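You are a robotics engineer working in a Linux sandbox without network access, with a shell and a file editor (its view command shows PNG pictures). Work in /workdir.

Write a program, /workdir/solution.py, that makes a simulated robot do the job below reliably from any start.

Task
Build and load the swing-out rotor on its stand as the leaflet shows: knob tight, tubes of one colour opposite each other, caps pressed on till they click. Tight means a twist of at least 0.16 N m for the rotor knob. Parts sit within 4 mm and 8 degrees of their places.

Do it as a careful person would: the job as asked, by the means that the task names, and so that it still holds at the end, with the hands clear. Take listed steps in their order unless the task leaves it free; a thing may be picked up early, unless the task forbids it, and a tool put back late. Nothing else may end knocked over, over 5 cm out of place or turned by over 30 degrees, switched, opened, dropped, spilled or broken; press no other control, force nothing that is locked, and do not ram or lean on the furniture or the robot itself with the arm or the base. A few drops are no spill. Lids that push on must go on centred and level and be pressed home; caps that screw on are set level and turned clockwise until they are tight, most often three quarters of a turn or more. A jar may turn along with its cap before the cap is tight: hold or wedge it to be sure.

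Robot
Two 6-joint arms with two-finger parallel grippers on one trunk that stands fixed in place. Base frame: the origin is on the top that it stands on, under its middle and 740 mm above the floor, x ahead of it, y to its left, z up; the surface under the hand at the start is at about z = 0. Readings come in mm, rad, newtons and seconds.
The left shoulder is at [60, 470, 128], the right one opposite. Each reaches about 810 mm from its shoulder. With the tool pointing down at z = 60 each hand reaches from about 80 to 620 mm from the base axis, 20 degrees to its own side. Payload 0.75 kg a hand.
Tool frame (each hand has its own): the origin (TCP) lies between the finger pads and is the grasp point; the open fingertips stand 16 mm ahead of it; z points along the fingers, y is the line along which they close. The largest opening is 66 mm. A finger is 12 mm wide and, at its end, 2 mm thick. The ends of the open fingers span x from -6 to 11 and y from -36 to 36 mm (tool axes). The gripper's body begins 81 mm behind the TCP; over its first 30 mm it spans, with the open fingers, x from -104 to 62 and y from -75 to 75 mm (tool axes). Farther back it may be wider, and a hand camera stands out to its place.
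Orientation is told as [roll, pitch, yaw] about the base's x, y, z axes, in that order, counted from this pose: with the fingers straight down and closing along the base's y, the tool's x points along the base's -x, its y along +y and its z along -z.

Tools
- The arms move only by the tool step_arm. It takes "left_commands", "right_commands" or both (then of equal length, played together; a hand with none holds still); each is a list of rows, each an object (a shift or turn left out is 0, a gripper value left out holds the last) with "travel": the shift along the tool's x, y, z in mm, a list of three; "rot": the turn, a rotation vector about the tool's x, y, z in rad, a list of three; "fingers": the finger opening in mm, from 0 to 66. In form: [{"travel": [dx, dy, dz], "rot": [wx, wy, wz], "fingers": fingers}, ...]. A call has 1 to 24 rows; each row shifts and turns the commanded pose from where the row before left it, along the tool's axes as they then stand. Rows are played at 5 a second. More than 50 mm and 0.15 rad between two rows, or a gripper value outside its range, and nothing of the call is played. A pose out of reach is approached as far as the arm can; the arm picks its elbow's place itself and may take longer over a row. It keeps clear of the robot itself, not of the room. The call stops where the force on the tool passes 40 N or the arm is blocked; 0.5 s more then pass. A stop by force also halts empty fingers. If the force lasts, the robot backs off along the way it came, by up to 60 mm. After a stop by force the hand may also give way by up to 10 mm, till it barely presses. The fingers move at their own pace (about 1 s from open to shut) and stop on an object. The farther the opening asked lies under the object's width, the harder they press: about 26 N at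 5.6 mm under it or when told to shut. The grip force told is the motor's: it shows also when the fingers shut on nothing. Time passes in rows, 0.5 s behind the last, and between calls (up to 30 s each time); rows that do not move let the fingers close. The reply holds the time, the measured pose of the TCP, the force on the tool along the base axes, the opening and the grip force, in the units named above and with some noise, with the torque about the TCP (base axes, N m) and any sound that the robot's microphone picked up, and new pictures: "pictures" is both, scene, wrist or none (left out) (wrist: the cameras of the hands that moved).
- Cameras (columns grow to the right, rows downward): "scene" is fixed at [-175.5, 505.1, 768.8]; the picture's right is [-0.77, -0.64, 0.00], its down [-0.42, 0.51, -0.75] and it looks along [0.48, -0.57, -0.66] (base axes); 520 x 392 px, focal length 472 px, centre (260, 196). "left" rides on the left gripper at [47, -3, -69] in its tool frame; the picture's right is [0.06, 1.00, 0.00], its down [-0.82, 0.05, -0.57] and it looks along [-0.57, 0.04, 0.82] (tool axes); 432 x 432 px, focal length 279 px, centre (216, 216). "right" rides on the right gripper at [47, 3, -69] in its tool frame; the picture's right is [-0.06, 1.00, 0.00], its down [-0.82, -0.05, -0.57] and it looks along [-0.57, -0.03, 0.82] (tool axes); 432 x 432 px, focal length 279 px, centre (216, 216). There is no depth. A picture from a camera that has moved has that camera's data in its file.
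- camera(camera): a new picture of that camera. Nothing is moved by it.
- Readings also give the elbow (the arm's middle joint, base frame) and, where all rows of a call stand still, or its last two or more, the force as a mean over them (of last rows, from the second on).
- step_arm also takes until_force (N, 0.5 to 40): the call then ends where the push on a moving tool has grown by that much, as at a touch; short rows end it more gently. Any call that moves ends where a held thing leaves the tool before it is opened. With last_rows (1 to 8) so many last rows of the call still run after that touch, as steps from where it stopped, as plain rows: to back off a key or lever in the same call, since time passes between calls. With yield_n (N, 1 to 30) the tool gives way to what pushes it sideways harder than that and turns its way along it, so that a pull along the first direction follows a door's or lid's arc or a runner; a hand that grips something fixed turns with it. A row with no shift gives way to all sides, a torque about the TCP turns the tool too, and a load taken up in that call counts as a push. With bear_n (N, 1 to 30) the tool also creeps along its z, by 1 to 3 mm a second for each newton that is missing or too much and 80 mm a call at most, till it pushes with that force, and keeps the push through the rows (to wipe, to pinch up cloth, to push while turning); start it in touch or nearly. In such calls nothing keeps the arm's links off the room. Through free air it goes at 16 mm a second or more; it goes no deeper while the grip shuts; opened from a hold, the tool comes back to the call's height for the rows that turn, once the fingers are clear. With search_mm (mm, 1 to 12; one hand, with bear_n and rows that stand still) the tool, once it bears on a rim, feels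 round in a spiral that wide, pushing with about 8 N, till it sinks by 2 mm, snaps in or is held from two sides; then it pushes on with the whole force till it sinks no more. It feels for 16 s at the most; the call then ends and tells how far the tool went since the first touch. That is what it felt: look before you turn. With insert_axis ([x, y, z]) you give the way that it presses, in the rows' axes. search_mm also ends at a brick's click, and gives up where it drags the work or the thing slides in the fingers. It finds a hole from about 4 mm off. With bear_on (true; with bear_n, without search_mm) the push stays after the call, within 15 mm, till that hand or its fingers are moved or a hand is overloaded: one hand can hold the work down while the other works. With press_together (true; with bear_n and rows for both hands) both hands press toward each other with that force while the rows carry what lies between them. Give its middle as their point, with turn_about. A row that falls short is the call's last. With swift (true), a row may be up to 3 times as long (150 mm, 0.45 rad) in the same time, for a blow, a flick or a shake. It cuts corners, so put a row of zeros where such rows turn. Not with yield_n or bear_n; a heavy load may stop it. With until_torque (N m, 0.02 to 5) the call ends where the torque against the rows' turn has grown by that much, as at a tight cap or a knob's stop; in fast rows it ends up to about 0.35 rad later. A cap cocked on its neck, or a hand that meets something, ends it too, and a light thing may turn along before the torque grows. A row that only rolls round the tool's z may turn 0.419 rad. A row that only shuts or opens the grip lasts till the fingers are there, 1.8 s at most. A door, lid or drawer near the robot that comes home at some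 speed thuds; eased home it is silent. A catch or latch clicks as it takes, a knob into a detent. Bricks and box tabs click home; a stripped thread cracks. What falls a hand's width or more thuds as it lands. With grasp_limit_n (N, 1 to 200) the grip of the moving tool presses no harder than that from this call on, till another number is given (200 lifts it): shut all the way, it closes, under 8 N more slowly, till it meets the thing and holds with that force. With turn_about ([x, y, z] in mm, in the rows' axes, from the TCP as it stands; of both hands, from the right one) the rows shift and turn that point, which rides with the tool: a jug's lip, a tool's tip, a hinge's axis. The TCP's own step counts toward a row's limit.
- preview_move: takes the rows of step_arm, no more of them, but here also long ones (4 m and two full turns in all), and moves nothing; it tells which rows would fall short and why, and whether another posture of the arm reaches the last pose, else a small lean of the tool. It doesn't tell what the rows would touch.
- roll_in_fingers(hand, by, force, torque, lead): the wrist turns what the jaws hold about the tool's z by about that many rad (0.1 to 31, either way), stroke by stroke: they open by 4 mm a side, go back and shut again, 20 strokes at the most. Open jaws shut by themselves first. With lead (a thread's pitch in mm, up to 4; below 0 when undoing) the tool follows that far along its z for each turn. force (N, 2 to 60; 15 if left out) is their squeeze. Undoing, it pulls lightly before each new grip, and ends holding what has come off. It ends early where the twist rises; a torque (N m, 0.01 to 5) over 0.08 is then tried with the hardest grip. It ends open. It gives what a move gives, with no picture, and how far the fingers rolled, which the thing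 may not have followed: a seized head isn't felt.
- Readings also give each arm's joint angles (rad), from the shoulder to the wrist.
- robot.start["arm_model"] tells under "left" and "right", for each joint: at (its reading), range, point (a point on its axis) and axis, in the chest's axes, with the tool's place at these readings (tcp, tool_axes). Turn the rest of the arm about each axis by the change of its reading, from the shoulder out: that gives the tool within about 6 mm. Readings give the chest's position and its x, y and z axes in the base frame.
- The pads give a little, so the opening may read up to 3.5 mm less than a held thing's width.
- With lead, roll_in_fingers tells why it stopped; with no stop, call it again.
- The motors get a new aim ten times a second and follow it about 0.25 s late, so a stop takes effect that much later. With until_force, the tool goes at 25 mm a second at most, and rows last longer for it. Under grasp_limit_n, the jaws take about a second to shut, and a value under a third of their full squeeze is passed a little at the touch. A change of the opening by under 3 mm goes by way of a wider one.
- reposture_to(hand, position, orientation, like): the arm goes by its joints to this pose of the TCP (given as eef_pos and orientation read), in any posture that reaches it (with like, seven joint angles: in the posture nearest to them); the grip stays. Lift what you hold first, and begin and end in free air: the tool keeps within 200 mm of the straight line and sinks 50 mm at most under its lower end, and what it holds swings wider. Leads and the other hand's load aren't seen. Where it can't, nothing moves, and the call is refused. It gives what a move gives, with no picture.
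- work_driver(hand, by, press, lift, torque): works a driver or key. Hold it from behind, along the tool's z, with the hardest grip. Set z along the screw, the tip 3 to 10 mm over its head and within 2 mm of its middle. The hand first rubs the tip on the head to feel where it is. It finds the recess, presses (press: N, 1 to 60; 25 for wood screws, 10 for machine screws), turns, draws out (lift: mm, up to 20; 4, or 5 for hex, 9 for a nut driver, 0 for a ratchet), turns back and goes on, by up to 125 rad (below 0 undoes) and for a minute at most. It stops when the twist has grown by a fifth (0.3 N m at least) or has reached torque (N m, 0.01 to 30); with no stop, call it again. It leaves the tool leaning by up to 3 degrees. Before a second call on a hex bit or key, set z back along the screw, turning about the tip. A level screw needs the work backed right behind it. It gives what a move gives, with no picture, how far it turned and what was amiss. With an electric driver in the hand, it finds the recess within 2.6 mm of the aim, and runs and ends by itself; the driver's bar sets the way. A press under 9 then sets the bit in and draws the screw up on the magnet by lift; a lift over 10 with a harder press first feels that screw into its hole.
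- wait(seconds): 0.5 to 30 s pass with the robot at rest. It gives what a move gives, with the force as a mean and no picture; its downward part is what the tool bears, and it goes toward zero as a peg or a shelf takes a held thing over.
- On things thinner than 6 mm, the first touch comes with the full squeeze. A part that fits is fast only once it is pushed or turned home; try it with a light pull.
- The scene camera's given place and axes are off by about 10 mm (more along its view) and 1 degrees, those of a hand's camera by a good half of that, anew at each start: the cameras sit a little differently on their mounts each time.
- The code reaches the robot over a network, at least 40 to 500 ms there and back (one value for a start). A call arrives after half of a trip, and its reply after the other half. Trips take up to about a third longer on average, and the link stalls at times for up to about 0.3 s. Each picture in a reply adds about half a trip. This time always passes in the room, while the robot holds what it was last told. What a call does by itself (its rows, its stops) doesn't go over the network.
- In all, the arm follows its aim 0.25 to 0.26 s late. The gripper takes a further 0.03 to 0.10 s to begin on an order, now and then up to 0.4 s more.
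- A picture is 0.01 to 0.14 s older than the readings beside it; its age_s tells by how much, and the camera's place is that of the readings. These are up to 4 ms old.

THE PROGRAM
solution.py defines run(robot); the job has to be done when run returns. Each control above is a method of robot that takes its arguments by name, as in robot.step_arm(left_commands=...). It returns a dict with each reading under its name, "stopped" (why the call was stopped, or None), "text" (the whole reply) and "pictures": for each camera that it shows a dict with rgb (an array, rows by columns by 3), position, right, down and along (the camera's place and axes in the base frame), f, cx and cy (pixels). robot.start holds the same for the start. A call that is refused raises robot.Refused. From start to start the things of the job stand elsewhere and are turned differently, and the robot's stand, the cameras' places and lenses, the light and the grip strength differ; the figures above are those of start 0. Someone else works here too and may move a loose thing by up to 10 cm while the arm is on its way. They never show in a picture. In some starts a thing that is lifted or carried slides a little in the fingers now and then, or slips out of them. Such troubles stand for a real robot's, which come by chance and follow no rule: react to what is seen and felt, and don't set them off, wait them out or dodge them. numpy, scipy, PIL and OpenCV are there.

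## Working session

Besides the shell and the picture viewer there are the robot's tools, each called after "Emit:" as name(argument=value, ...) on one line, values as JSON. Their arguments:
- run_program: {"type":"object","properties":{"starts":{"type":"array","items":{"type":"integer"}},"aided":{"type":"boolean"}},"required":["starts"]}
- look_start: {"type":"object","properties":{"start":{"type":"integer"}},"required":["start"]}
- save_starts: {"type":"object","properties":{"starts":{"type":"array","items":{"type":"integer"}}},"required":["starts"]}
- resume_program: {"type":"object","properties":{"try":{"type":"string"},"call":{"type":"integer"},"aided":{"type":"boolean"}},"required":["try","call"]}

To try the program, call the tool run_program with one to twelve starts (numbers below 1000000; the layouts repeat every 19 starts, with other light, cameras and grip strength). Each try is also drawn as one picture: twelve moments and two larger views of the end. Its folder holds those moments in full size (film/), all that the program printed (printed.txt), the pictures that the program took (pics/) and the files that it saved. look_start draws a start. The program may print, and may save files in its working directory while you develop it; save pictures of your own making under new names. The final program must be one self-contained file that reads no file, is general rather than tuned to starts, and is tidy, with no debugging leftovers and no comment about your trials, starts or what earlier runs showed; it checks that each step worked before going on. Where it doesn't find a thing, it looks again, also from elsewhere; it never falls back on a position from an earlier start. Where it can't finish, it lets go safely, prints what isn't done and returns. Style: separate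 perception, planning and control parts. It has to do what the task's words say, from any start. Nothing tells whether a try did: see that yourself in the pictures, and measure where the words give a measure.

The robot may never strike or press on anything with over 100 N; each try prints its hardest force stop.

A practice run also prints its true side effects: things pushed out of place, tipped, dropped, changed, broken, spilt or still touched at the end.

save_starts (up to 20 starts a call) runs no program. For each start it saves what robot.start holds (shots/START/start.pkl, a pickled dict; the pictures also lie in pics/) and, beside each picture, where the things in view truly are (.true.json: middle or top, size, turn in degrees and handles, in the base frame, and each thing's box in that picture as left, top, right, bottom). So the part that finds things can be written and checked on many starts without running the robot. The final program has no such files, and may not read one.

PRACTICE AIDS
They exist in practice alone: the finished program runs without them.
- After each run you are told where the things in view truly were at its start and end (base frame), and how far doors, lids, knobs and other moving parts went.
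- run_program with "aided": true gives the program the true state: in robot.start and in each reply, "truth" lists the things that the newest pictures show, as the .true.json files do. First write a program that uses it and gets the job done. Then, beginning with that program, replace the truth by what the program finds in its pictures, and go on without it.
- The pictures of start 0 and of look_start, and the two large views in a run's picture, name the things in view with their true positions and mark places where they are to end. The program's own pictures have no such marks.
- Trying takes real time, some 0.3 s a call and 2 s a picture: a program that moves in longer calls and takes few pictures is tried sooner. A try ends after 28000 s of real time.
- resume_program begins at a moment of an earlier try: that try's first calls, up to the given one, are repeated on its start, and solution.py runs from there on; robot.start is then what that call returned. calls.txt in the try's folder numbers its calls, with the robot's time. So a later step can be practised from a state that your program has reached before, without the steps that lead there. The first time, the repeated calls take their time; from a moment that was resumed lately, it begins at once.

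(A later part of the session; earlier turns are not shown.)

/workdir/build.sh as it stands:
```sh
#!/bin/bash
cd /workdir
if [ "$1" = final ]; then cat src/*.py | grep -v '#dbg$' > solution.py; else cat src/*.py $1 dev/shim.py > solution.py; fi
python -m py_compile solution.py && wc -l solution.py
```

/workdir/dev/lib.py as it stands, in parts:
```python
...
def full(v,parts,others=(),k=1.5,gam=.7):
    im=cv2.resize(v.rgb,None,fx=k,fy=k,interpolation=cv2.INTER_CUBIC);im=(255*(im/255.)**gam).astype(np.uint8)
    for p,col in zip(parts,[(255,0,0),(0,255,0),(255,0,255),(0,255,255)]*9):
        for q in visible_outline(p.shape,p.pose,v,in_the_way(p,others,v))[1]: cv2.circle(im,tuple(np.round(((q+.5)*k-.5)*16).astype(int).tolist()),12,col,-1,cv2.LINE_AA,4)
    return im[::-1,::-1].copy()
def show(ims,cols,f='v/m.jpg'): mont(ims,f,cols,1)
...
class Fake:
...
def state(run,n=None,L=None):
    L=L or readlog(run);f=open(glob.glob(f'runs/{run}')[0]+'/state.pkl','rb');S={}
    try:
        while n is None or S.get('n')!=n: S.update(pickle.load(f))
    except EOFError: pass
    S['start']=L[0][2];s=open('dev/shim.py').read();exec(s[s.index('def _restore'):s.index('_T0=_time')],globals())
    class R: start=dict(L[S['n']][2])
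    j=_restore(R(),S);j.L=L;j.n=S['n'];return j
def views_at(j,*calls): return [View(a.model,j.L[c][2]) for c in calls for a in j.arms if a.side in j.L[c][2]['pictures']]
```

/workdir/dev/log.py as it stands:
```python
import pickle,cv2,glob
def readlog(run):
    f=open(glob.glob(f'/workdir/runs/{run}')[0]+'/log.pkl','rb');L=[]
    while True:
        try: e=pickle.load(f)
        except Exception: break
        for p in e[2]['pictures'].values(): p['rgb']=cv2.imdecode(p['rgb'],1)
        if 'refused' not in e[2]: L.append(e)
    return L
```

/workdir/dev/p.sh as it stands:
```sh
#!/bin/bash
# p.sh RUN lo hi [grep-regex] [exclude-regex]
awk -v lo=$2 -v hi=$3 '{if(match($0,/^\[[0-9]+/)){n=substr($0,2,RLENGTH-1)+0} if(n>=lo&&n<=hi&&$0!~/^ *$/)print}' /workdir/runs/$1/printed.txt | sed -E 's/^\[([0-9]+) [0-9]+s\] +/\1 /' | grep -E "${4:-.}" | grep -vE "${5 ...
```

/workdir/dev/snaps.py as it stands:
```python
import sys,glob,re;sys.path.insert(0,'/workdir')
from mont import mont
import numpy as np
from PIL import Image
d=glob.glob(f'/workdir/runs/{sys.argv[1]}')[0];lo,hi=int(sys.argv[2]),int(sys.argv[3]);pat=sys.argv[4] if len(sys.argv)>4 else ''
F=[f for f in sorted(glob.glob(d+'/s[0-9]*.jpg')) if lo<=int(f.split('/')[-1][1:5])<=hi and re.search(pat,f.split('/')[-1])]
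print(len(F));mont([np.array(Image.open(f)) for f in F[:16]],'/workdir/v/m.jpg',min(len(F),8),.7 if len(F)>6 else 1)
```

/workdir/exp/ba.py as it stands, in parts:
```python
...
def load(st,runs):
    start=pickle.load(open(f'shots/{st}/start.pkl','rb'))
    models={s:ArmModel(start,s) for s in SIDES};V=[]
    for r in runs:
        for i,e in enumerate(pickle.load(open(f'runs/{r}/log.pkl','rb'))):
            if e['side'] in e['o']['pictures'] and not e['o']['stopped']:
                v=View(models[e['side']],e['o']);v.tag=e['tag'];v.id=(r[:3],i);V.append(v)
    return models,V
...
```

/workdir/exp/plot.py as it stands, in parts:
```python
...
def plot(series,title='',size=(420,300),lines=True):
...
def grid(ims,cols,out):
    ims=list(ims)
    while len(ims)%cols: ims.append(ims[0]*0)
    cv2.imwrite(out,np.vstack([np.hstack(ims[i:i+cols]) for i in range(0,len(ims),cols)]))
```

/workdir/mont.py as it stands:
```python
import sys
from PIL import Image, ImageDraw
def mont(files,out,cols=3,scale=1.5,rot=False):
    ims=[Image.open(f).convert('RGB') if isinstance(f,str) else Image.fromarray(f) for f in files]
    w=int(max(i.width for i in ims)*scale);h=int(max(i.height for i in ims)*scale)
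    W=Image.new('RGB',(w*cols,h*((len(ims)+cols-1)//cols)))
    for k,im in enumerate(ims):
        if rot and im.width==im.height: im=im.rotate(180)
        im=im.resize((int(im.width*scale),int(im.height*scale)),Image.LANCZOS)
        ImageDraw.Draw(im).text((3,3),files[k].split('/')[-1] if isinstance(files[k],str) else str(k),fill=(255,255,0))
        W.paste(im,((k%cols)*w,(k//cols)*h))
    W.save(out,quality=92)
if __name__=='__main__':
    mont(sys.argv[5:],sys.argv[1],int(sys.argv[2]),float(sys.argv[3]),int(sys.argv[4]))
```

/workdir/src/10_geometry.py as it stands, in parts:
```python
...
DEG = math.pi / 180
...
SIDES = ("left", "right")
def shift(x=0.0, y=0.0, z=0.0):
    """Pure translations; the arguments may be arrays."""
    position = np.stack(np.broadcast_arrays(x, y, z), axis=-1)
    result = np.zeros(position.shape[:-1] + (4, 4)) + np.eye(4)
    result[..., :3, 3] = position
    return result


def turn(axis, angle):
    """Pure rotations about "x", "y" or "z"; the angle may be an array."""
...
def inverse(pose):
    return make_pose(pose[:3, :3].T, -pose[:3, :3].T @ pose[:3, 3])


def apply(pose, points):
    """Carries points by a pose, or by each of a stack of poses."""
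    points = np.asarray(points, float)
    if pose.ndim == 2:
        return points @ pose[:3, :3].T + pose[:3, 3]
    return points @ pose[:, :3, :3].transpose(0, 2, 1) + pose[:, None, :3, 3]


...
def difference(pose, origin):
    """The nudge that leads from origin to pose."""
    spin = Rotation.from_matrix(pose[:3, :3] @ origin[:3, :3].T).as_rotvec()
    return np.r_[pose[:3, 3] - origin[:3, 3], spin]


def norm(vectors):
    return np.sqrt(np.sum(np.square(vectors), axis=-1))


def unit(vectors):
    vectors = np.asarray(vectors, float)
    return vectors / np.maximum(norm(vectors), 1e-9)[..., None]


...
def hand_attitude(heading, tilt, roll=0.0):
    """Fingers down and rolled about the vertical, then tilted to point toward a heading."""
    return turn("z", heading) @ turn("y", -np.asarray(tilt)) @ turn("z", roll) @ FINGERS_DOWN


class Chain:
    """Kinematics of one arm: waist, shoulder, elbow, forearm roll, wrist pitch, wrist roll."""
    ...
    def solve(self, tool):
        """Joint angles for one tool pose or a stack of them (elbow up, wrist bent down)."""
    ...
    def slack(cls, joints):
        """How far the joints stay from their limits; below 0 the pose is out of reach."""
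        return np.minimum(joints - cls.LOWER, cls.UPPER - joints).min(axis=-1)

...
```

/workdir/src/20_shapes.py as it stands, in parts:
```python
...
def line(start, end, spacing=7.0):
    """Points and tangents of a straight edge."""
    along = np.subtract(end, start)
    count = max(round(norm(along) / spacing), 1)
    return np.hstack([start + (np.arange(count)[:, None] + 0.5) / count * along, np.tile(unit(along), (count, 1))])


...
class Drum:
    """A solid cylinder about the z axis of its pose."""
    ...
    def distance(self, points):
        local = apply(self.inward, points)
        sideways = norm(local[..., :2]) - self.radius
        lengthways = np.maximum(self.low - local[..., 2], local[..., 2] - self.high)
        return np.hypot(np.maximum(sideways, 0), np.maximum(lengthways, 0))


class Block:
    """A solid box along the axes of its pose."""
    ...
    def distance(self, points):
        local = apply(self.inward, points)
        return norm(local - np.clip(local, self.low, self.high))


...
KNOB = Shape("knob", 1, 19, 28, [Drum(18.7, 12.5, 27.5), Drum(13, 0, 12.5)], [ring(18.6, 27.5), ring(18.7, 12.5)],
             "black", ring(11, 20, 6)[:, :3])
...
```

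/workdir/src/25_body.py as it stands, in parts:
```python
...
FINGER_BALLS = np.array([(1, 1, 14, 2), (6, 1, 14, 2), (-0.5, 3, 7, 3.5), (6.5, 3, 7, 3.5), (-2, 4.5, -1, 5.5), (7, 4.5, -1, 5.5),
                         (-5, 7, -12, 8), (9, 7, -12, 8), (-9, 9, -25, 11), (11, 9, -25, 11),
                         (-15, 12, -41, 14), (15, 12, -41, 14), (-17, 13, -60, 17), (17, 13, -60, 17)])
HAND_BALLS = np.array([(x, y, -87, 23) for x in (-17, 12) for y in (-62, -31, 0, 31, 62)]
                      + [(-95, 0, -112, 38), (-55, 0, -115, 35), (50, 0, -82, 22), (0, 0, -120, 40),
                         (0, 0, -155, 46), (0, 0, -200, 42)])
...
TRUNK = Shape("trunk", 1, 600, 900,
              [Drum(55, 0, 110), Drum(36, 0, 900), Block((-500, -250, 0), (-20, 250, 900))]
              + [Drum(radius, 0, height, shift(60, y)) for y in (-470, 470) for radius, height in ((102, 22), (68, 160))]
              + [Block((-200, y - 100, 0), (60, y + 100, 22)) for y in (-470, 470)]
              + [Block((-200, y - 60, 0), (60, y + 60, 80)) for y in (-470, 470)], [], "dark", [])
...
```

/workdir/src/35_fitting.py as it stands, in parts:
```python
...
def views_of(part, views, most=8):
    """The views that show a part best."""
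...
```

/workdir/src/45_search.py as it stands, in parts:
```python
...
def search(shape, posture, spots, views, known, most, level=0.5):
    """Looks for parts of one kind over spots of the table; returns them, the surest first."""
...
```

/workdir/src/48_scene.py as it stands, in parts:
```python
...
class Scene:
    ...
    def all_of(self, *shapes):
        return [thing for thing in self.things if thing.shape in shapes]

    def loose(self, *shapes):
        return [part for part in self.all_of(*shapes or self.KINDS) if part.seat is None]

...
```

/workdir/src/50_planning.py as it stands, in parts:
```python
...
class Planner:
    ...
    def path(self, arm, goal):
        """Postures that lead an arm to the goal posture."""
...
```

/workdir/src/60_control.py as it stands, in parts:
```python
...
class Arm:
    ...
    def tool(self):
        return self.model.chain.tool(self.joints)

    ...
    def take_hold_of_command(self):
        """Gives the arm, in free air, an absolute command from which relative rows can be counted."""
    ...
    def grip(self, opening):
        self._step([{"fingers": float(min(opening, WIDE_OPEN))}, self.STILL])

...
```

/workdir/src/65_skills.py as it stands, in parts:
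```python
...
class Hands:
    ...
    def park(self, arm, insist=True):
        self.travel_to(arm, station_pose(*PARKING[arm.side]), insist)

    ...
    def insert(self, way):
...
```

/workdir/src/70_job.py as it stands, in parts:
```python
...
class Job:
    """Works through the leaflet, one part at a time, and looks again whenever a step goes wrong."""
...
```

View /workdir/v/m.jpg

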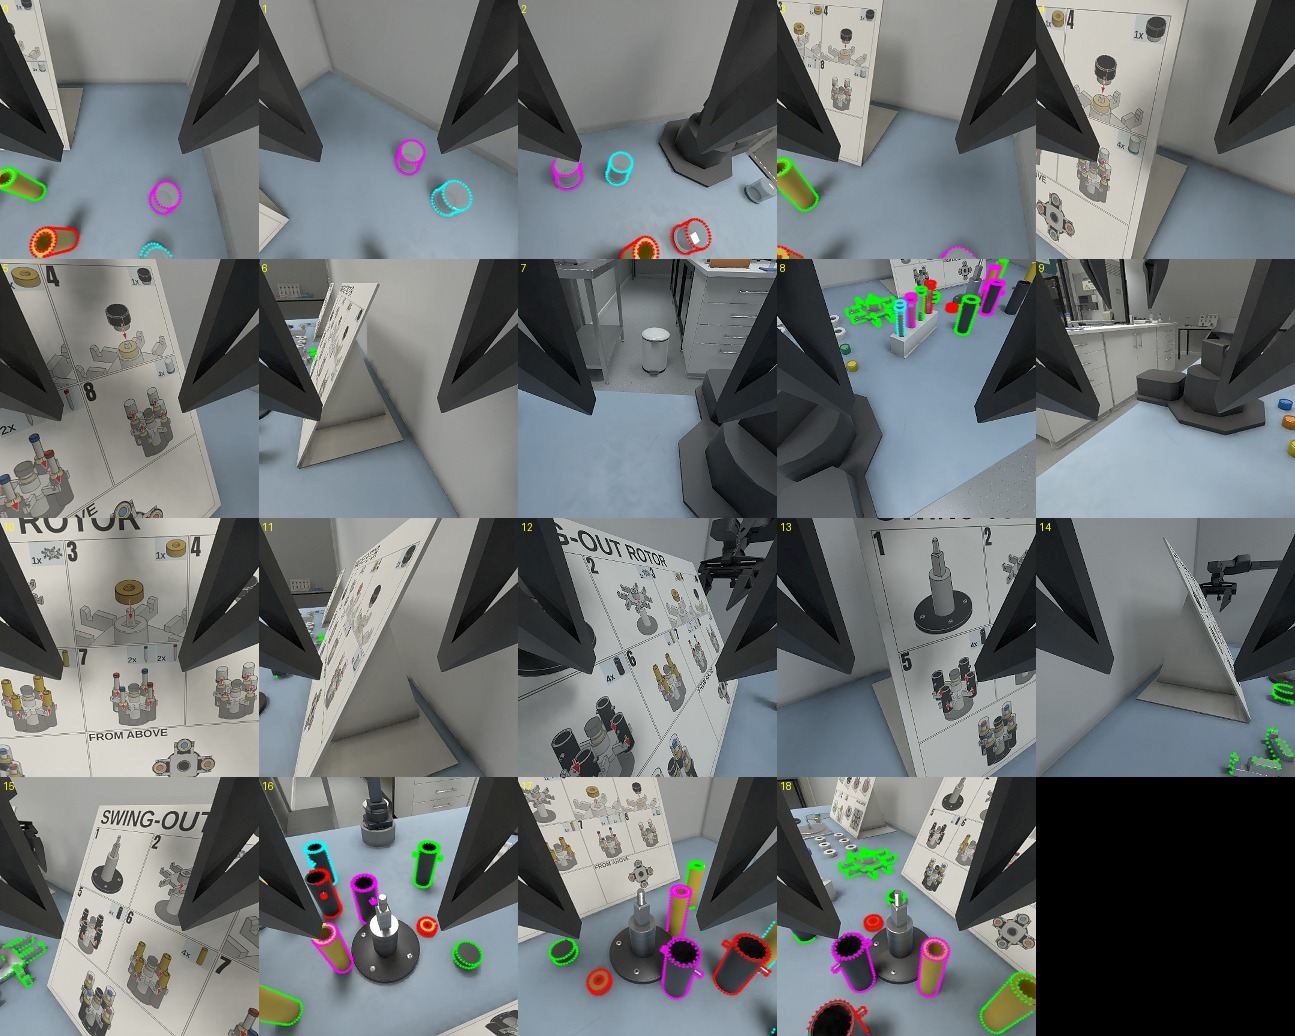

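View /workdir/runs/016_start26/pics/000_scene.png

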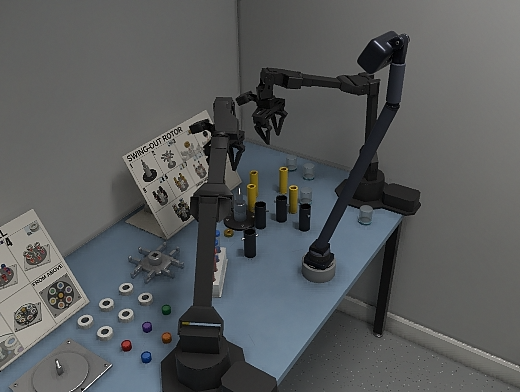

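```bash
cd /workdir && W=170 dev/p.sh 016_start35 670 1200 'TAKE|!!|refit|at grasp|Trouble'; cat > /tmp/t1.py <<'E'
exec(open('/workdir/dev/lib.py').read())
def note(*a):pass
run='016_start35'
L=readlog(run);ims=[]
for c in (780,781,860,861,940,941):
    j=state(run,c,L);a=j.arms[1];B=a.balls
    print(c,a.joints,a.tool[:3,3],a.tool[:3,2],a.tool[:3,0],[(round(float((s.distance(B.centres)-B.radii).min())),int((s.distance(B.centres)-B.radii).argmin())) for s in TRUNK.solids[3:5]])
    D=cdist(B.centres[:44],B.centres[50:])-B.radii[:44,None]-B.radii[50:];print('  self',D.min().round(),[int(x) for x in np.unravel_index(D.argmin(),D.shape)])
j=state(run,778,L);ims+=[full(v,j.scene.loose(),j.scene.things,1) for v in views_at(j,778)]
j=state('016_start27',200);k=j.scene.all_of(KNOB)[0];print(k.foot)
V=views_of(k,views_at(j,*range(1,72)),2);ims+=[full(v,j.scene.loose()+j.scene.all_of(TRUNK),j.scene.things,1) for v in V]
show(ims,3)
E
OMP_NUM_THREADS=1 python /tmp/t1.py
```

```text
676 TAKE cap (297.3 -479.3 26.9) lean 0 right tilt 10 cost 1.29 to (469.5 -140.9 101.6)
680 refit (-2.0 0.4 -0.0 -0.0 -0.0 0.0) 0.20 59
Trouble: the cap is not where it was
749 TAKE cap (346.1 -436.5 27.4) lean 0 right tilt 0 cost 1.31 to (470.4 -141.2 101.2)
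753 refit (0.6 0.0 -0.2 0.0 -0.0 0.0) 0.81 58
756 at grasp (-0.2 -0.2 -0.6 -0.0 -0.3 -0.3)
  !! 766 step_arm ['heard: snap']
774 TAKE cap (182.7 -410.6 26.4) lean 0 right tilt 0 cost 1.70 to (394.7 -71.1 100.9)
778 refit (2.2 0.8 0.1 -0.0 0.0 -0.0) 0.71 57
  !! 780 step_arm ["right hand out of reach, approached as far as the arm can: row 1 (row 1: the arm would meet the robot's body; short by 4.0 mm and 0.0 rad)"]
  !! 781 step_arm ["right hand out of reach, approached as far as the arm can: row 5 (row 5: the arm would meet the robot's body; short by 4.0 mm and 0.0 rad)"]
781 at grasp (-3.9 -3.3 57.8 -0.1 -0.2 -0.1)
Trouble: the fingers did not get round the cap
854 TAKE cap (182.8 -410.8 26.6) lean 0 right tilt 10 cost 1.88 to (395.1 -70.8 101.1)
858 refit (1.8 1.0 0.1 0.0 0.0 -0.0) 0.88 34
  !! 860 step_arm ["right hand out of reach, approached as far as the arm can: row 3 (row 3: the arm would meet the robot's body; short by 9.0 mm and 0.0 rad)"]
  !! 861 step_arm ["right hand out of reach, approached as far as the arm can: row 3 (row 3: the arm would meet the robot's body; short by 5.0 mm and 0.0 rad)"]
861 at grasp (4.4 -2.3 38.6 -0.2 0.5 0.2)
Trouble: the fingers did not get round the cap
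934 TAKE cap (182.4 -410.9 26.5) lean 0 right tilt 20 cost 1.96 to (395.2 -70.7 101.0)
938 refit (0.9 1.2 0.2 -0.0 0.0 -0.0) 0.70 59
  !! 940 step_arm ["right hand out of reach, approached as far as the arm can: row 3 (row 3: the arm would meet the robot's body; short by 12.0 mm and 0.0 rad)"]
  !! 941 step_arm ["right hand out of reach, approached as far as the arm can: row 4 (row 4: the arm would meet the robot's body; short by 7.0 mm and 0.0 rad)"]
941 at grasp (11.3 -8.1 37.7 -0.1 0.2 0.0)
Trouble: the fingers did not get round the cap
1014 TAKE cap (182.4 -410.7 26.8) lean 0 right tilt 20 cost 2.36 to (395.2 -70.6 101.0)
1018 refit (1.4 0.7 0.2 0.0 0.0 -0.0) 0.71 59
  !! 1020 step_arm ["right hand out of reach, approached as far as the arm can: row 2 (row 2: the arm would meet the robot's body; short by 4.0 mm and 0.0 rad)"]
  !! 1021 step_arm ["right hand out of reach, approached as far as the arm can: row 4 (row 4: the arm would meet the robot's body; short by 4.0 mm and 0.0 rad)"]
1021 at grasp (2.2 14.1 41.8 -0.3 0.2 -0.1)
Trouble: the fingers did not get round the cap
1094 TAKE cap (182.4 -410.8 26.7) lean 0 right tilt 20 cost 3.07 to (395.2 -70.7 101.0)
1098 refit (2.2 1.9 0.2 -0.0 -0.0 0.0) 0.72 28
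  !! 1100 step_arm ["right hand out of reach, approached as far as the arm can: row 1 (row 1: the arm would meet the robot's body; short by 8.0 mm and 0.017 rad)"]
  !! 1101 step_arm ["right hand out of reach, approached as far as the arm can: row 6 (row 6: the arm would meet the robot's body; short by 5.0 mm and 0.0 rad)"]
1101 at grasp (-3.5 19.8 57.5 0.6 0.0 1.0)
Trouble: the fingers did not get round the cap
780 [ 0.44 -0.71  2.6   0.04  1.24 -0.61] [ 182.68 -410.58  101.7 ] [ 0. -0. -1.] [-0.5  -0.87 -0.  ] [(65, 1), (17, 40)]
  self 149.0 [37, 0]
781 [ 0.45 -0.71  2.6   0.04  1.25 -0.6 ] [ 182.16 -410.91  102.84] [ 0. -0. -1.] [-0.5  -0.87 -0.  ] [(66, 1), (16, 13)]
  self 148.0 [37, 0]
860 [ 0.27 -0.49  2.56  0.14  1.23  0.49] [ 193.28 -412.78   81.93] [-0.18  0.04 -0.98] [-0.95  0.25  0.18] [(49, 15), (31, 33)]
  self 157.0 [40, 0]
861 [ 0.27 -0.5   2.56  0.14  1.24  0.49] [ 192.8  -413.11   83.25] [-0.18  0.04 -0.98] [-0.95  0.25  0.18] [(50, 15), (31, 33)]
  self 157.0 [40, 0]
940 [ 0.08 -0.4   2.53  0.26  1.3  -2.63] [ 194.89 -417.58   82.54] [-0.29  0.17 -0.94] [ 0.81 -0.47 -0.34] [(48, 1), (26, 32)]
  self 106.0 [38, 0]
941 [ 0.08 -0.4   2.52  0.25  1.31 -2.62] [ 194.98 -418.05   83.31] [-0.3   0.17 -0.94] [ 0.81 -0.47 -0.34] [(49, 1), (27, 32)]
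  self 106.0 [38, 0]
[ 37.09 -87.47  -0.33]
```

View /workdir/v/m.jpg

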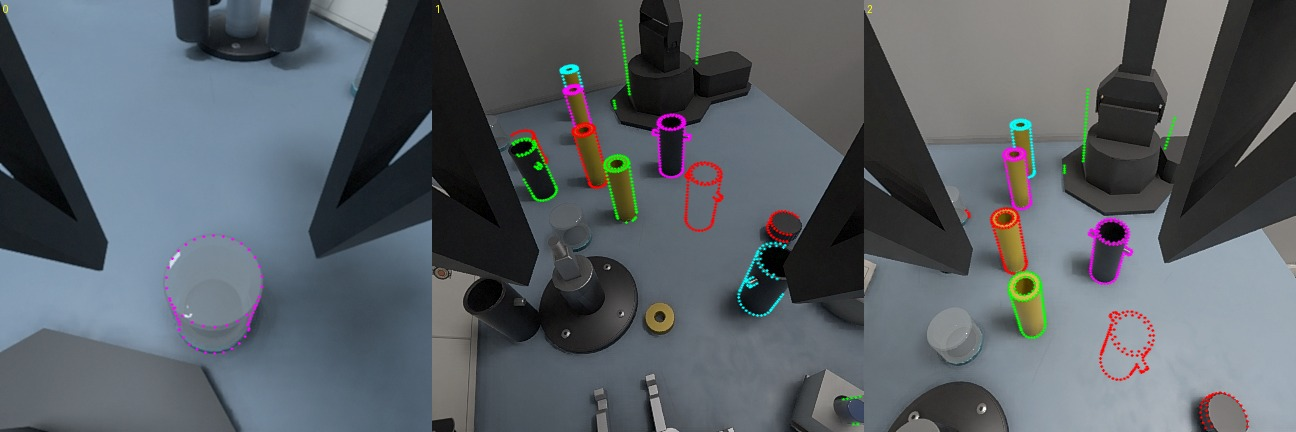

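```bash
cd /workdir && cat > exp/probe.py <<'E'

def run(robot):
    import pickle,re
    j=Job(robot);out=[];rng=np.random.default_rng(1);shown=0
    for a in j.arms: j.hands.park(a)
    for side,cx,cy,n in (('right',60,-470,420),('right',0,0,200),('left',0,0,80)):
        a=j.arms[SIDES.index(side)];k=0;a.take_hold_of_command()
        while k<n:
            if k in (0,n//2) and abs(a.opening-(66 if k==0 else 30))>3: a.grip(66 if k==0 else 30)
            az=rng.uniform(-30,130)*DEG if cy else rng.uniform(-120,120)*DEG
            z=rng.uniform(15,130) if rng.random()<.8 else rng.uniform(130,300)
            tilt=rng.uniform(-20,60)*DEG;head=az+math.pi+rng.normal()*.6;roll=rng.choice([0,math.pi,rng.uniform(-3,3)])
            rs=np.linspace(270,60,22) if cy else np.linspace(220,10,22)
            T=shift(cx+rs*math.cos(az),cy+rs*math.sin(az),z)@hand_attitude(head,tilt,roll)
            Q=a.told.solve(T);ok=Chain.slack(Q)>0
            if not ok[:13].all(): continue
            m=len(ok) if ok.all() else ok.argmin();T=T[:m];Q=Q[:m]
            tools=list(a.told.tool(np.linspace(a.command,Q[0],4)[:3]))+list(T)
            steps=[difference(inverse(p)@q,np.eye(4)) for p,q in zip(tools,tools[1:])]
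            try: r=robot._r.preview_move(**{side+'_commands':[{'travel':s[:3].tolist(),'rot':s[3:].tolist()} for s in steps]})
            except robot.Refused as e: print(e);k+=1;continue
            if shown<3: shown+=1;print({x:str(y)[:700] for x,y in r.items()})
            out.append((side,cx,cy,a.opening,T,Q,r['text']));k+=1
    pickle.dump(out,open('probe.pkl','wb'))
E
./build.sh exp/probe.py
```

```text
2267 solution.py
```

Emit:
run_program(starts=[16], aided=true)

```text
start 16: the program ran to its end; ended at 315 s after 708 calls; force stops 0; side effects: none; picture: runs/017_start16/film.png
truly, at the start (base frame, mm): rotor middle [471.0, 183.0, 19.0], turned 100.0 degrees; brass collar middle [282.0, -229.0, 6.0], turned 127.0 degrees; rotor bucket middle [86.0, -142.0, 45.0], turned 84.0 degrees; tube adapter middle [319.0, -159.0, 50.0], turned 79.0 degrees; red sample tube middle [245.0, 215.0, 65.0], turned -58.0 degrees; rotor bucket middle [217.0, -245.0, 45.0], turned 177.0 degrees; tube adapter middle [254.0, -556.0, 50.0], turned -98.0 degrees; blue sample tube middle [290.0, 144.0, 65.0], turned -58.0 degrees; rotor bucket middle [479.0, 27.0, 45.0], turned 158.0 degrees; tube adapter middle [469.0, -98.0, 50.0], turned -156.0 degrees; red sample tube middle [267.0, 179.0, 65.0], turned -58.0 degrees; rotor bucket middle [265.0, -328.0, 45.0], turned -141.0 degrees; tube adapter middle [543.0, -461.0, 50.0], turned 27.0 degrees; blue sample tube middle [312.0, 108.0, 65.0], turned -58.0 degrees; rotor knob middle [399.0, -42.0, 14.0], turned -34.0 degrees; bucket cap middle [452.0, -547.0, 28.0], turned -135.0 degrees
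truly, at the end (base frame, mm): rotor middle [471.0, 183.0, 19.0], turned 100.0 degrees; brass collar middle [282.0, -229.0, 6.0], turned 127.0 degrees; rotor bucket middle [86.0, -142.0, 45.0], turned 84.0 degrees; tube adapter middle [319.0, -159.0, 50.0], turned 79.0 degrees; red sample tube middle [245.0, 215.0, 65.0], turned -58.0 degrees; rotor bucket middle [217.0, -245.0, 45.0], turned 177.0 degrees; tube adapter middle [254.0, -556.0, 50.0], turned -98.0 degrees; blue sample tube middle [290.0, 144.0, 65.0], turned -58.0 degrees; rotor bucket middle [479.0, 27.0, 45.0], turned 158.0 degrees; tube adapter middle [469.0, -98.0, 50.0], turned -156.0 degrees; red sample tube middle [267.0, 179.0, 65.0], turned -58.0 degrees; rotor bucket middle [265.0, -328.0, 45.0], turned -141.0 degrees; tube adapter middle [543.0, -461.0, 50.0], turned 27.0 degrees; blue sample tube middle [312.0, 108.0, 65.0], turned -58.0 degrees; rotor knob middle [399.0, -42.0, 14.0], turned -34.0 degrees; bucket cap middle [452.0, -547.0, 28.0], turned -135.0 degrees
```

```bash
cd /workdir && grep -v '^ *$' runs/017_start16/printed.txt | cut -c1-900 | head -8
```

```text
{'stopped': 'None', 'text': 'every row is in reach', 'every row is in reach': '', 'truth': "[{'name': 'rotor', 'centre': [471.0, 183.0, 19.0], 'size': [168.0, 168.0, 38.0], 'yaw': 100.0, 'tilt': 0, 'foot_top_z': [0.0, 38.0]}, {'name': 'brass collar', 'centre': [282.0, -229.0, 6.0], 'size': [32.0, 32.0, 12.0], 'yaw': 127.0, 'tilt': 0, 'foot_top_z': [0.0, 12.0]}, {'name': 'rotor bucket', 'centre': [86.0, -142.0, 45.0], 'size': [38.0, 56.0, 90.0], 'yaw': 84.0, 'tilt': 0, 'foot_top_z': [0.0, 90.0]}, {'name': 'tube adapter', 'centre': [319.0, -159.0, 50.0], 'size': [30.0, 30.0, 99.0], 'yaw': 79.0, 'tilt': 0, 'foot_top_z':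 [0.0, 99.0]}, {'name': 'red sample tube', 'centre': [245.0, 215.0, 65.0], 'size': [22.0, 22.0, 120.0], 'yaw': -58.0, 'tilt': 2, 'foot_top_z': [5.0, 125.0]}, {'name': '", 'pictures': '{}'}
{'stopped': 'None', 'text': "right hand would fall short: row 17, 18, 19, 20, 21, 22, 23, 24 (row 17: the arm would meet the robot's body; short by 8.0 mm and 0.0 rad; no clear posture reaches the last pose from here)", 'right hand would fall short': "row 17, 18, 19, 20, 21, 22, 23, 24 (row 17: the arm would meet the robot's body; short by 8.0 mm and 0.0 rad; no clear posture reaches the last pose from here)", 'truth': "[{'name': 'rotor', 'centre': [471.0, 183.0, 19.0], 'size': [168.0, 168.0, 38.0], 'yaw': 100.0, 'tilt': 0, 'foot_top_z': [0.0, 38.0]}, {'name': 'brass collar', 'centre': [282.0, -229.0, 6.0], 'size': [32.0, 32.0, 12.0], 'yaw': 127.0, 'tilt': 0, 'foot_top_z': [0.0, 12.0]}, {'name': 'rotor bucket', 'centre': [86.0, -142.0, 45.0], 'size': [38.0, 56.0, 90.0], 'yaw': 84.0, 'tilt': 0, 'foot_top_z': [0.0, 90.0]}, {'name': 'tube adapter', 'centre': [319.0, -159.0, 50.0], 'size': [
{'stopped': 'None', 'text': "right hand would fall short: row 19, 20, 21, 22, 23, 24 (row 19: the arm would meet the robot's body; short by 13.0 mm and 0.0 rad; no clear posture reaches the last pose from here)", 'right hand would fall short': "row 19, 20, 21, 22, 23, 24 (row 19: the arm would meet the robot's body; short by 13.0 mm and 0.0 rad; no clear posture reaches the last pose from here)", 'truth': "[{'name': 'rotor', 'centre': [471.0, 183.0, 19.0], 'size': [168.0, 168.0, 38.0], 'yaw': 100.0, 'tilt': 0, 'foot_top_z': [0.0, 38.0]}, {'name': 'brass collar', 'centre': [282.0, -229.0, 6.0], 'size': [32.0, 32.0, 12.0], 'yaw': 127.0, 'tilt': 0, 'foot_top_z': [0.0, 12.0]}, {'name': 'rotor bucket', 'centre':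 [86.0, -142.0, 45.0], 'size': [38.0, 56.0, 90.0], 'yaw': 84.0, 'tilt': 0, 'foot_top_z': [0.0, 90.0]}, {'name': 'tube adapter', 'centre': [319.0, -159.0, 50.0], 'size': [30.0, 30.0, 99
real 173 cpu 4
```

```bash
cd /workdir && cat exp/plot.py | head -20; cat > /tmp/t1.py <<'E'
exec(open('/workdir/dev/lib.py').read())
import re
O=pickle.load(open('runs/017_start16/probe.pkl','rb'));R=[];other=[]
for side,cx,cy,op,T,Q,txt in O:
    m=re.search(r"\(row (\d+): ([^;]*); short by ([\d.]+)",txt)
    if not m: R.append((side,cy,op,T[-1],0));continue
    k=int(m[1])-3
    if 'body' not in m[2] or k<1: other.append((cy,k,m[2][:25]));continue
    t=T[k].copy();t[:2,3]+=unit(t[:2,3]-[cx,cy])*min(float(m[3])-2,10);R.append((side,cy,op,t,1))
print(len(R),len(other),other[:8]);pickle.dump(R,open('exp/probe.pkl','wb'))
im=np.full((620,1300,3),255,np.uint8)
for x0 in (0,500):
  for g in range(0,301,50): cv2.line(im,(x0+2*g,0),(x0+2*g,610),(220,)*3);cv2.line(im,(x0,610-2*g),(x0+500,610-2*g),(220,)*3)
for side,cy,op,t,hit in R:
    r=norm(t[:2,3]-([60,-470] if cy else [0,0]));tilt=math.acos(-t[2,2])/DEG
    col=(int(255-4*tilt),0,int(4*tilt)) if hit else (0,180,0)
    cv2.circle(im,(int(2*r)+(0 if cy else 500),int(610-2*t[2,3])),3,col,-1 if op>50 else 1)
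    if not cy: cv2.circle(im,(int(1150+t[0,3]),int(300-t[1,3])),3,col,-1)
cv2.imwrite('v/m.png',im)
E
OMP_NUM_THREADS=1 python /tmp/t1.py
```

```text
import numpy as np,cv2
def plot(series,title='',size=(420,300),lines=True):
    im=np.full((size[1],size[0],3),255,np.uint8)
    A=np.concatenate([np.c_[x,y] for x,y in series]);lo=A.min(0);hi=A.max(0)+1e-9
    f=lambda P:((P-lo)/(hi-lo)*[size[0]-60,-(size[1]-50)]+[50,size[1]-25]).astype(np.int32)
    for (x,y),c in zip(series,[(200,0,0),(0,0,220),(0,150,0),(150,0,150),(0,150,150),(0,0,0)]*9):
        P=f(np.c_[x,y])
        if lines: cv2.polylines(im,[P],False,c,1,cv2.LINE_AA)
        for p in P: cv2.circle(im,tuple(int(v) for v in p),2,c,-1)
    T=lambda s,p:cv2.putText(im,s,p,0,.4,(0,0,0),1,cv2.LINE_AA)
    T(title,(120,12));T('%.3g'%hi[1],(2,28));T('%.3g'%lo[1],(2,size[1]-25));T('%.3g'%lo[0],(45,size[1]-8));T('%.3g'%hi[0],(size[0]-45,size[1]-8))
    if lo[1]<0<hi[1]: y=int(f(np.zeros(2))[1]);cv2.line(im,(50,y),(size[0],y),(180,180,180))
    return im
def grid(ims,cols,out):
    ims=list(ims)
    while len(ims)%cols: ims.append(ims[0]*0)
    cv2.imwrite(out,np.vstack([np.hstack(ims[i:i+cols]) for i in range(0,len(ims),cols)]))
697 3 [(0, 0, 'the arm would meet the ro'), (0, 0, 'the arm would meet the ro'), (0, 0, 'the arm would meet the ro')]
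```

View /workdir/v/m.png

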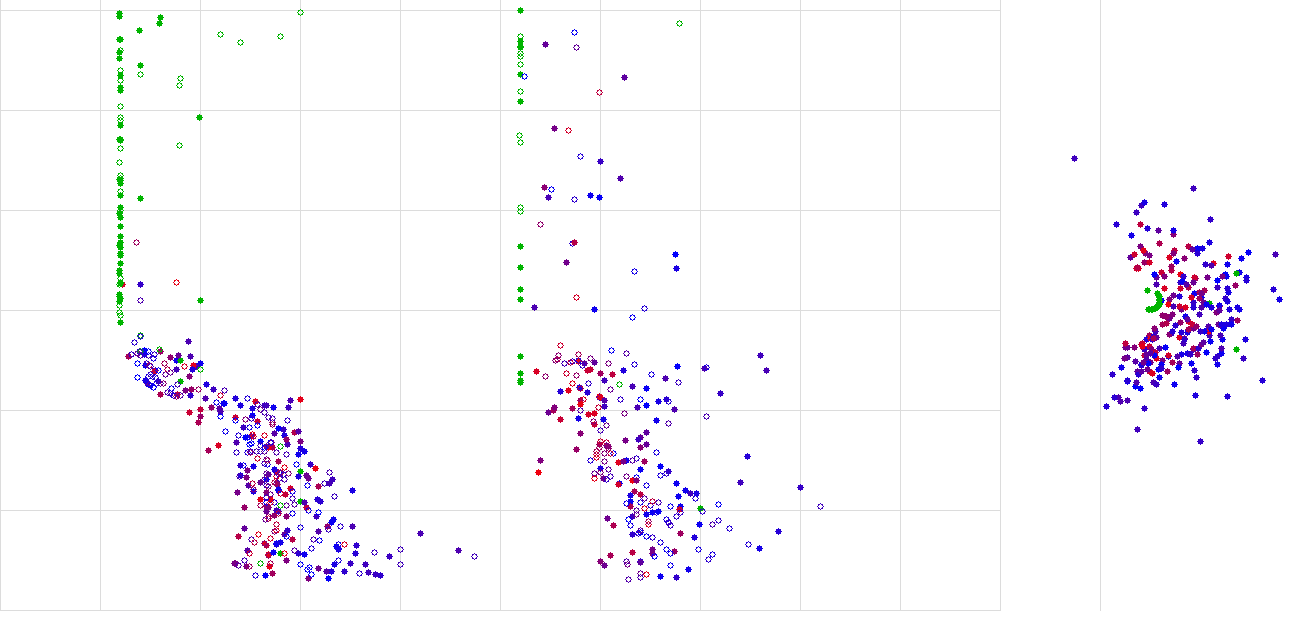

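```bash
cd /workdir && cat > /tmp/t1.py <<'E'
exec(open('/workdir/dev/lib.py').read())
from plot import plot,grid
from scipy.optimize import least_squares
R=[r for r in pickle.load(open('exp/probe.pkl','rb')) if r[4]]
def balls(op,t):
    f=FINGER_BALLS+[0,op/2,0,0];B=np.vstack([f,f*[1,-1,1,1],HAND_BALLS]);return np.c_[apply(t,B[:,:3]),B[:,3]]
ims=[]
for cy in (-470,0):
    S=[r for r in R if r[1]==cy];B=np.array([balls(r[2],r[3]) for r in S]);c=np.array([60*(cy!=0),cy,0]);T=np.array([r[3][:3,3] for r in S])-c;az=np.arctan2(T[:,1],T[:,0])/DEG
    P=B[...,:3]-c
    if cy: models=[(lambda x:[Drum(x[0],0,x[1])],[100,80,15]),(lambda x:[Block((-200,-x[0],0),(x[2],x[0],x[1]))],[100,80,100,15])]
    else: models=[(lambda x:[Drum(x[0],0,x[1]),Drum(x[2],0,x[3]),Drum(x[4],0,900,shift(x[5],0,70)@turn('y',x[6]*DEG))],[45,40,35,80,18,0,-20,10])]
    for f,x0 in models:
        G=lambda x:np.min([s.distance(P) for s in f(x)],0)-B[...,3]
        r=least_squares(lambda x:np.r_[G(x).min(1)-x[-1],.2*(x-x0)],x0,loss='soft_l1',f_scale=3);g=G(r.x).min(1);w=G(r.x).argmin(1)
        print(r.x,'finger',np.percentile(g[w<28],[2,25,50,75,98]),'hand',np.percentile(g[w>=28],[2,25,50,75,98]))
        ims.append(plot([(az[w<28],g[w<28]),(az[w>=28],g[w>=28])],'gap vs az',lines=False))
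        print({int(k):(int((w%14==k)[w<28].sum()),int(np.median(g[(w%14==k)&(w<28)]))) for k in np.unique(w[w<28]%14)},{int(k):(int((w==k).sum()),int(np.median(g[w==k]))) for k in np.unique(w[w>=28])})
grid(ims,3,'v/m.png')
E
OMP_NUM_THREADS=1 python /tmp/t1.py
```

```text
[80.57 66.35 33.55] finger [22.55 30.31 34.36 37.97 59.18] hand [ 6.52 18.84 24.28 27.23 38.7 ]
{0: (76, 34), 1: (110, 33), 2: (6, 35), 3: (9, 34), 4: (9, 37), 5: (8, 32), 6: (11, 36), 7: (14, 35), 8: (15, 35), 9: (6, 34), 10: (13, 34), 11: (13, 31), 13: (3, 31)} {28: (1, 26), 32: (2, 34), 33: (5, 32), 37: (3, 22), 38: (15, 21), 40: (15, 21)}
[115.45 115.59 116.59 -10.89] finger [-17.   -12.38  -8.    -5.5    2.37] hand [-38.   -23.   -23.   -19.35  -5.09]
{0: (15, -2), 1: (8, 0), 2: (12, -3), 3: (13, -3), 4: (27, -5), 5: (11, -4), 6: (31, -8), 7: (16, -8), 8: (26, -11), 9: (25, -11), 10: (29, -14), 11: (20, -14), 12: (21, -17), 13: (9, -17)} {28: (5, -19), 31: (2, -23), 32: (4, -23), 33: (11, -23), 34: (1, -17), 35: (5, -23), 36: (2, -23), 37: (9, -23), 38: (17, -30), 40: (15, -20)}
[ 37.52  38.58  16.47  86.87  -9.45   5.71 -17.36  16.57] finger [11.96 15.99 17.17 18.31 30.51] hand [ 3.09 11.61 14.91 18.98 22.78]
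{0: (42, 18), 1: (60, 17), 2: (5, 15), 3: (4, 17), 4: (2, 23), 5: (2, 16), 6: (5, 17), 7: (2, 13), 8: (2, 15), 9: (4, 15), 10: (3, 17), 11: (3, 17), 12: (2, 14), 13: (5, 13)} {28: (12, 17), 31: (1, 17), 32: (18, 17), 33: (6, 18), 37: (7, 20), 38: (46, 13), 39: (3, 15), 40: (16, 17), 43: (1, 11)}
```

View /workdir/v/m.png

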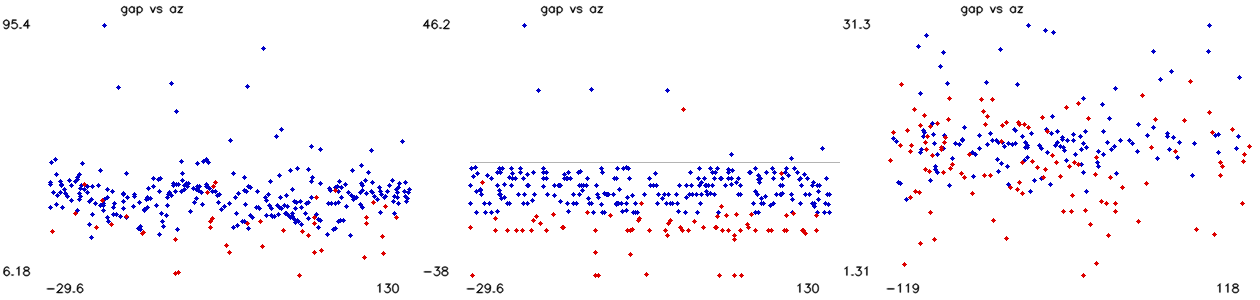

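```bash
cd /workdir && for a in "22 296 320" "33 456 482" "35 283 309" "19 436 465" "19 580 606" "19 700 771" "33 145 160" "33 295 312"; do set -- $a; echo == $1; W=120 dev/p.sh 016_start$1 $2 $3 'TAKE|held|refit|closed|PUT|SETTLE|TROU|BLOCK'; done; python dev/snaps.py 016_start19 440 771 'red'; cp v/m.jpg v/m1.jpg; python - <<'E'
import sys,glob;sys.path.insert(0,'/workdir')
from mont import mont
import numpy as np
from PIL import Image
F=[]
for s,lo,hi in ((22,296,310),(33,456,471),(35,283,297),(33,150,160),(33,300,311)):
    F+=[f for f in sorted(glob.glob(f'/workdir/runs/016_start{s}/s0*.jpg')) if lo<=int(f.split('/')[-1][1:5])<=hi and 'done' not in f]
mont([np.array(Image.open(f)) for f in F],'/workdir/v/m.jpg',8,.7)
E
```

```text
== 22
297 SETTLE bucket (-0.1 -0.3 -0.7) 0.72 0.77 147
297 TAKE bucket (102.3 -259.6 45.0) lean 0 right tilt 0 cost 1.45 to (398.7 -214.8 21.0)
301 refit (1.1 1.2 0.1 0.0 -0.0 -6.3) 0.82 85
305 closed 37.00 33.00 (-1.1 1.0 0.1 0.1 -0.1 -0.8)
309 held (-0.7 0.8 -1.6 0.3 -0.1 -6.7) 0.70 152 37.00
309 TROUBLE in hand the bucket has turned too far in the fingers
313 held (0.1 -0.2 0.1 0.2 0.1 -0.7) 0.83 74 37.00
320 PUT (1.3 0.2 0.1 0.0 0.0 -5.9) 0.86
== 33
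457 SETTLE knob (0.5 -0.2 -0.3) 0.67 0.86 93
457 TAKE bucket (222.6 -434.3 45.6) lean 0 right tilt 0 cost 1.72 to (346.7 -16.7 20.9)
462 refit (0.8 0.1 -0.1 0.0 -0.0 -5.1) 0.80 93
466 closed 37.10 19.90 (-0.5 -0.6 -0.6 -0.1 -0.0 -0.4)
471 held (-0.9 -0.5 -0.2 0.8 -0.3 -7.6) 0.73 152 37.10
471 TROUBLE in hand the bucket has turned too far in the fingers
475 held (-0.0 0.5 0.2 -0.4 0.1 -2.7) 0.79 143 36.20
482 PUT (-0.1 -0.5 -0.2 -0.0 -0.0 0.4) 0.78
== 35
283 SETTLE knob (0.9 -0.4 -0.3) 0.62 0.84 93
283 TAKE bucket (86.3 -144.0 45.1) lean 0 right tilt 0 cost 1.60 to (469.9 -143.5 20.6)
288 refit (1.1 1.1 0.1 0.0 0.0 5.0) 0.85 96
292 closed 36.90 32.70 (0.5 -0.9 -0.8 -0.3 0.2 0.3)
297 held (-0.1 -1.0 -1.3 0.0 0.3 8.5) 0.70 133 36.70
297 TROUBLE in hand the bucket has turned too far in the fingers
302 held (-0.1 0.4 0.1 -0.3 -0.0 -0.3) 0.88 76 36.70
309 PUT (-0.3 0.7 0.1 0.0 0.0 4.9) 0.84
== 19
439 SETTLE adapter (-0.0 0.6 0.3) 0.05 0.87 77
439 TAKE red tube (187.8 254.7 65.2) lean 3 left tilt 60 cost 6.33 to (347.2 -162.1 29.5)
444 refit (1.3 3.1 -0.1 -0.0 1.1 0.0) 0.81 53
448 closed 19.90 28.50 (-0.5 -0.0 0.7 -0.2 0.1 0.0)
453 held (-11.5 0.3 16.2 -0.1 -10.5 0.2) 0.58 89 19.90
453 TROUBLE in hand the red tube has turned too far in the fingers
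457 held (-1.2 0.4 1.8 -0.1 -0.9 0.3) 0.67 75 19.90
464 PUT (-1.2 -3.2 0.1 -0.1 -1.2 -0.0) 0.30
== 19
581 SETTLE blue tube (0.7 0.3 -0.5) 0.83 0.85 80
581 TAKE red tube (202.0 211.0 64.5) lean 1 right tilt 60 cost 10.43 to (171.0 30.6 10.5)
585 refit (0.1 0.0 -0.0 -0.0 0.1 -0.0) 0.84 3
589 closed 14.80 29.50 (0.9 1.1 1.0 0.2 0.1 -0.3)
594 held (-0.8 0.3 -1.8 0.1 -0.9 0.2) 0.63 56 14.80
601 PUT (2.7 0.8 -1.8 -1.4 0.3 0.1) 0.84
601 TAKE red tube (201.3 211.1 64.5) lean 3 left tilt 20 cost 1.94 to (352.1 -17.9 29.9)
605 refit (1.9 1.3 0.1 1.0 -1.2 -0.0) 0.34 55
== 19
703 refit (-0.1 1.1 0.3 -0.2 0.2 -0.1) 0.61 50
707 closed 14.90 28.60 (-0.6 1.1 1.7 -0.2 0.4 0.1)
713 held (0.3 -0.5 -0.7 0.0 0.3 -0.0) 0.50 83 14.90
720 PUT (3.0 -1.0 -0.4 -0.2 0.0 -1.0) 0.63
720 TAKE red tube (159.9 -28.7 10.4) lean 90 right tilt 70 cost 7.99 to (347.1 -161.4 29.8)
725 refit (3.4 -0.0 0.1 0.1 -0.0 -2.0) 0.50 63
729 closed 14.40 28.90 (-0.8 2.7 1.3 0.4 0.2 0.2)
734 held (0.1 3.4 0.6 -0.3 0.4 -1.6) 0.54 80 14.40
738 BLOCKED
742 held (-1.2 -1.3 -2.5 0.1 -1.0 0.6) 0.38 79 14.40
747 BLOCKED
751 held (-0.6 -1.2 0.5 0.1 -0.1 0.5) 0.34 83 14.40
758 held (-6.7 -0.6 -33.6 0.1 -17.5 0.4) 0.48 48 14.40
764 SETTLE red tube (0.9 -0.2 29.2) 0.65 0.41 100
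771 SETTLE red tube (0.7 0.5 -0.1) 0.46 0.37 117
== 33
145 held (0.2 -1.2 -0.7 0.3 0.2 -0.0) 0.75 79 41.90
152 PUT (-0.0 0.3 -0.1 -0.0 0.0 0.0) 0.72
152 TAKE collar (289.6 0.1 6.0) lean 0 right tilt 0 cost 1.77 to (66.0 -188.0 0.0)
156 refit (-0.5 -0.4 -0.0 0.0 0.0 -0.0) 0.93 59
160 closed 0.00 16.00 (0.7 -0.2 -1.4 -0.3 0.1 -0.5)
== 33
297 held (0.2 0.0 0.1 0.2 0.6 -0.0) 0.90 38 30.60
302 SETTLE collar (-0.3 -0.1 -0.5) 0.43 0.88 71
302 TAKE knob (272.3 -186.5 13.4) lean 0 right tilt 10 cost 2.11 to (66.0 -188.0 0.0)
306 refit (0.2 0.0 0.1 0.0 -0.0 0.0) 0.76 45
310 closed 35.80 20.10 (-0.3 -0.0 -0.9 -0.1 0.2 0.3)
  !! 311 step_arm ['stopped in row 5 (right hand): the held thing left the tool; the commanded pose is now the measured 
311 TROUBLE the knob slipped out of the fingers
21
```

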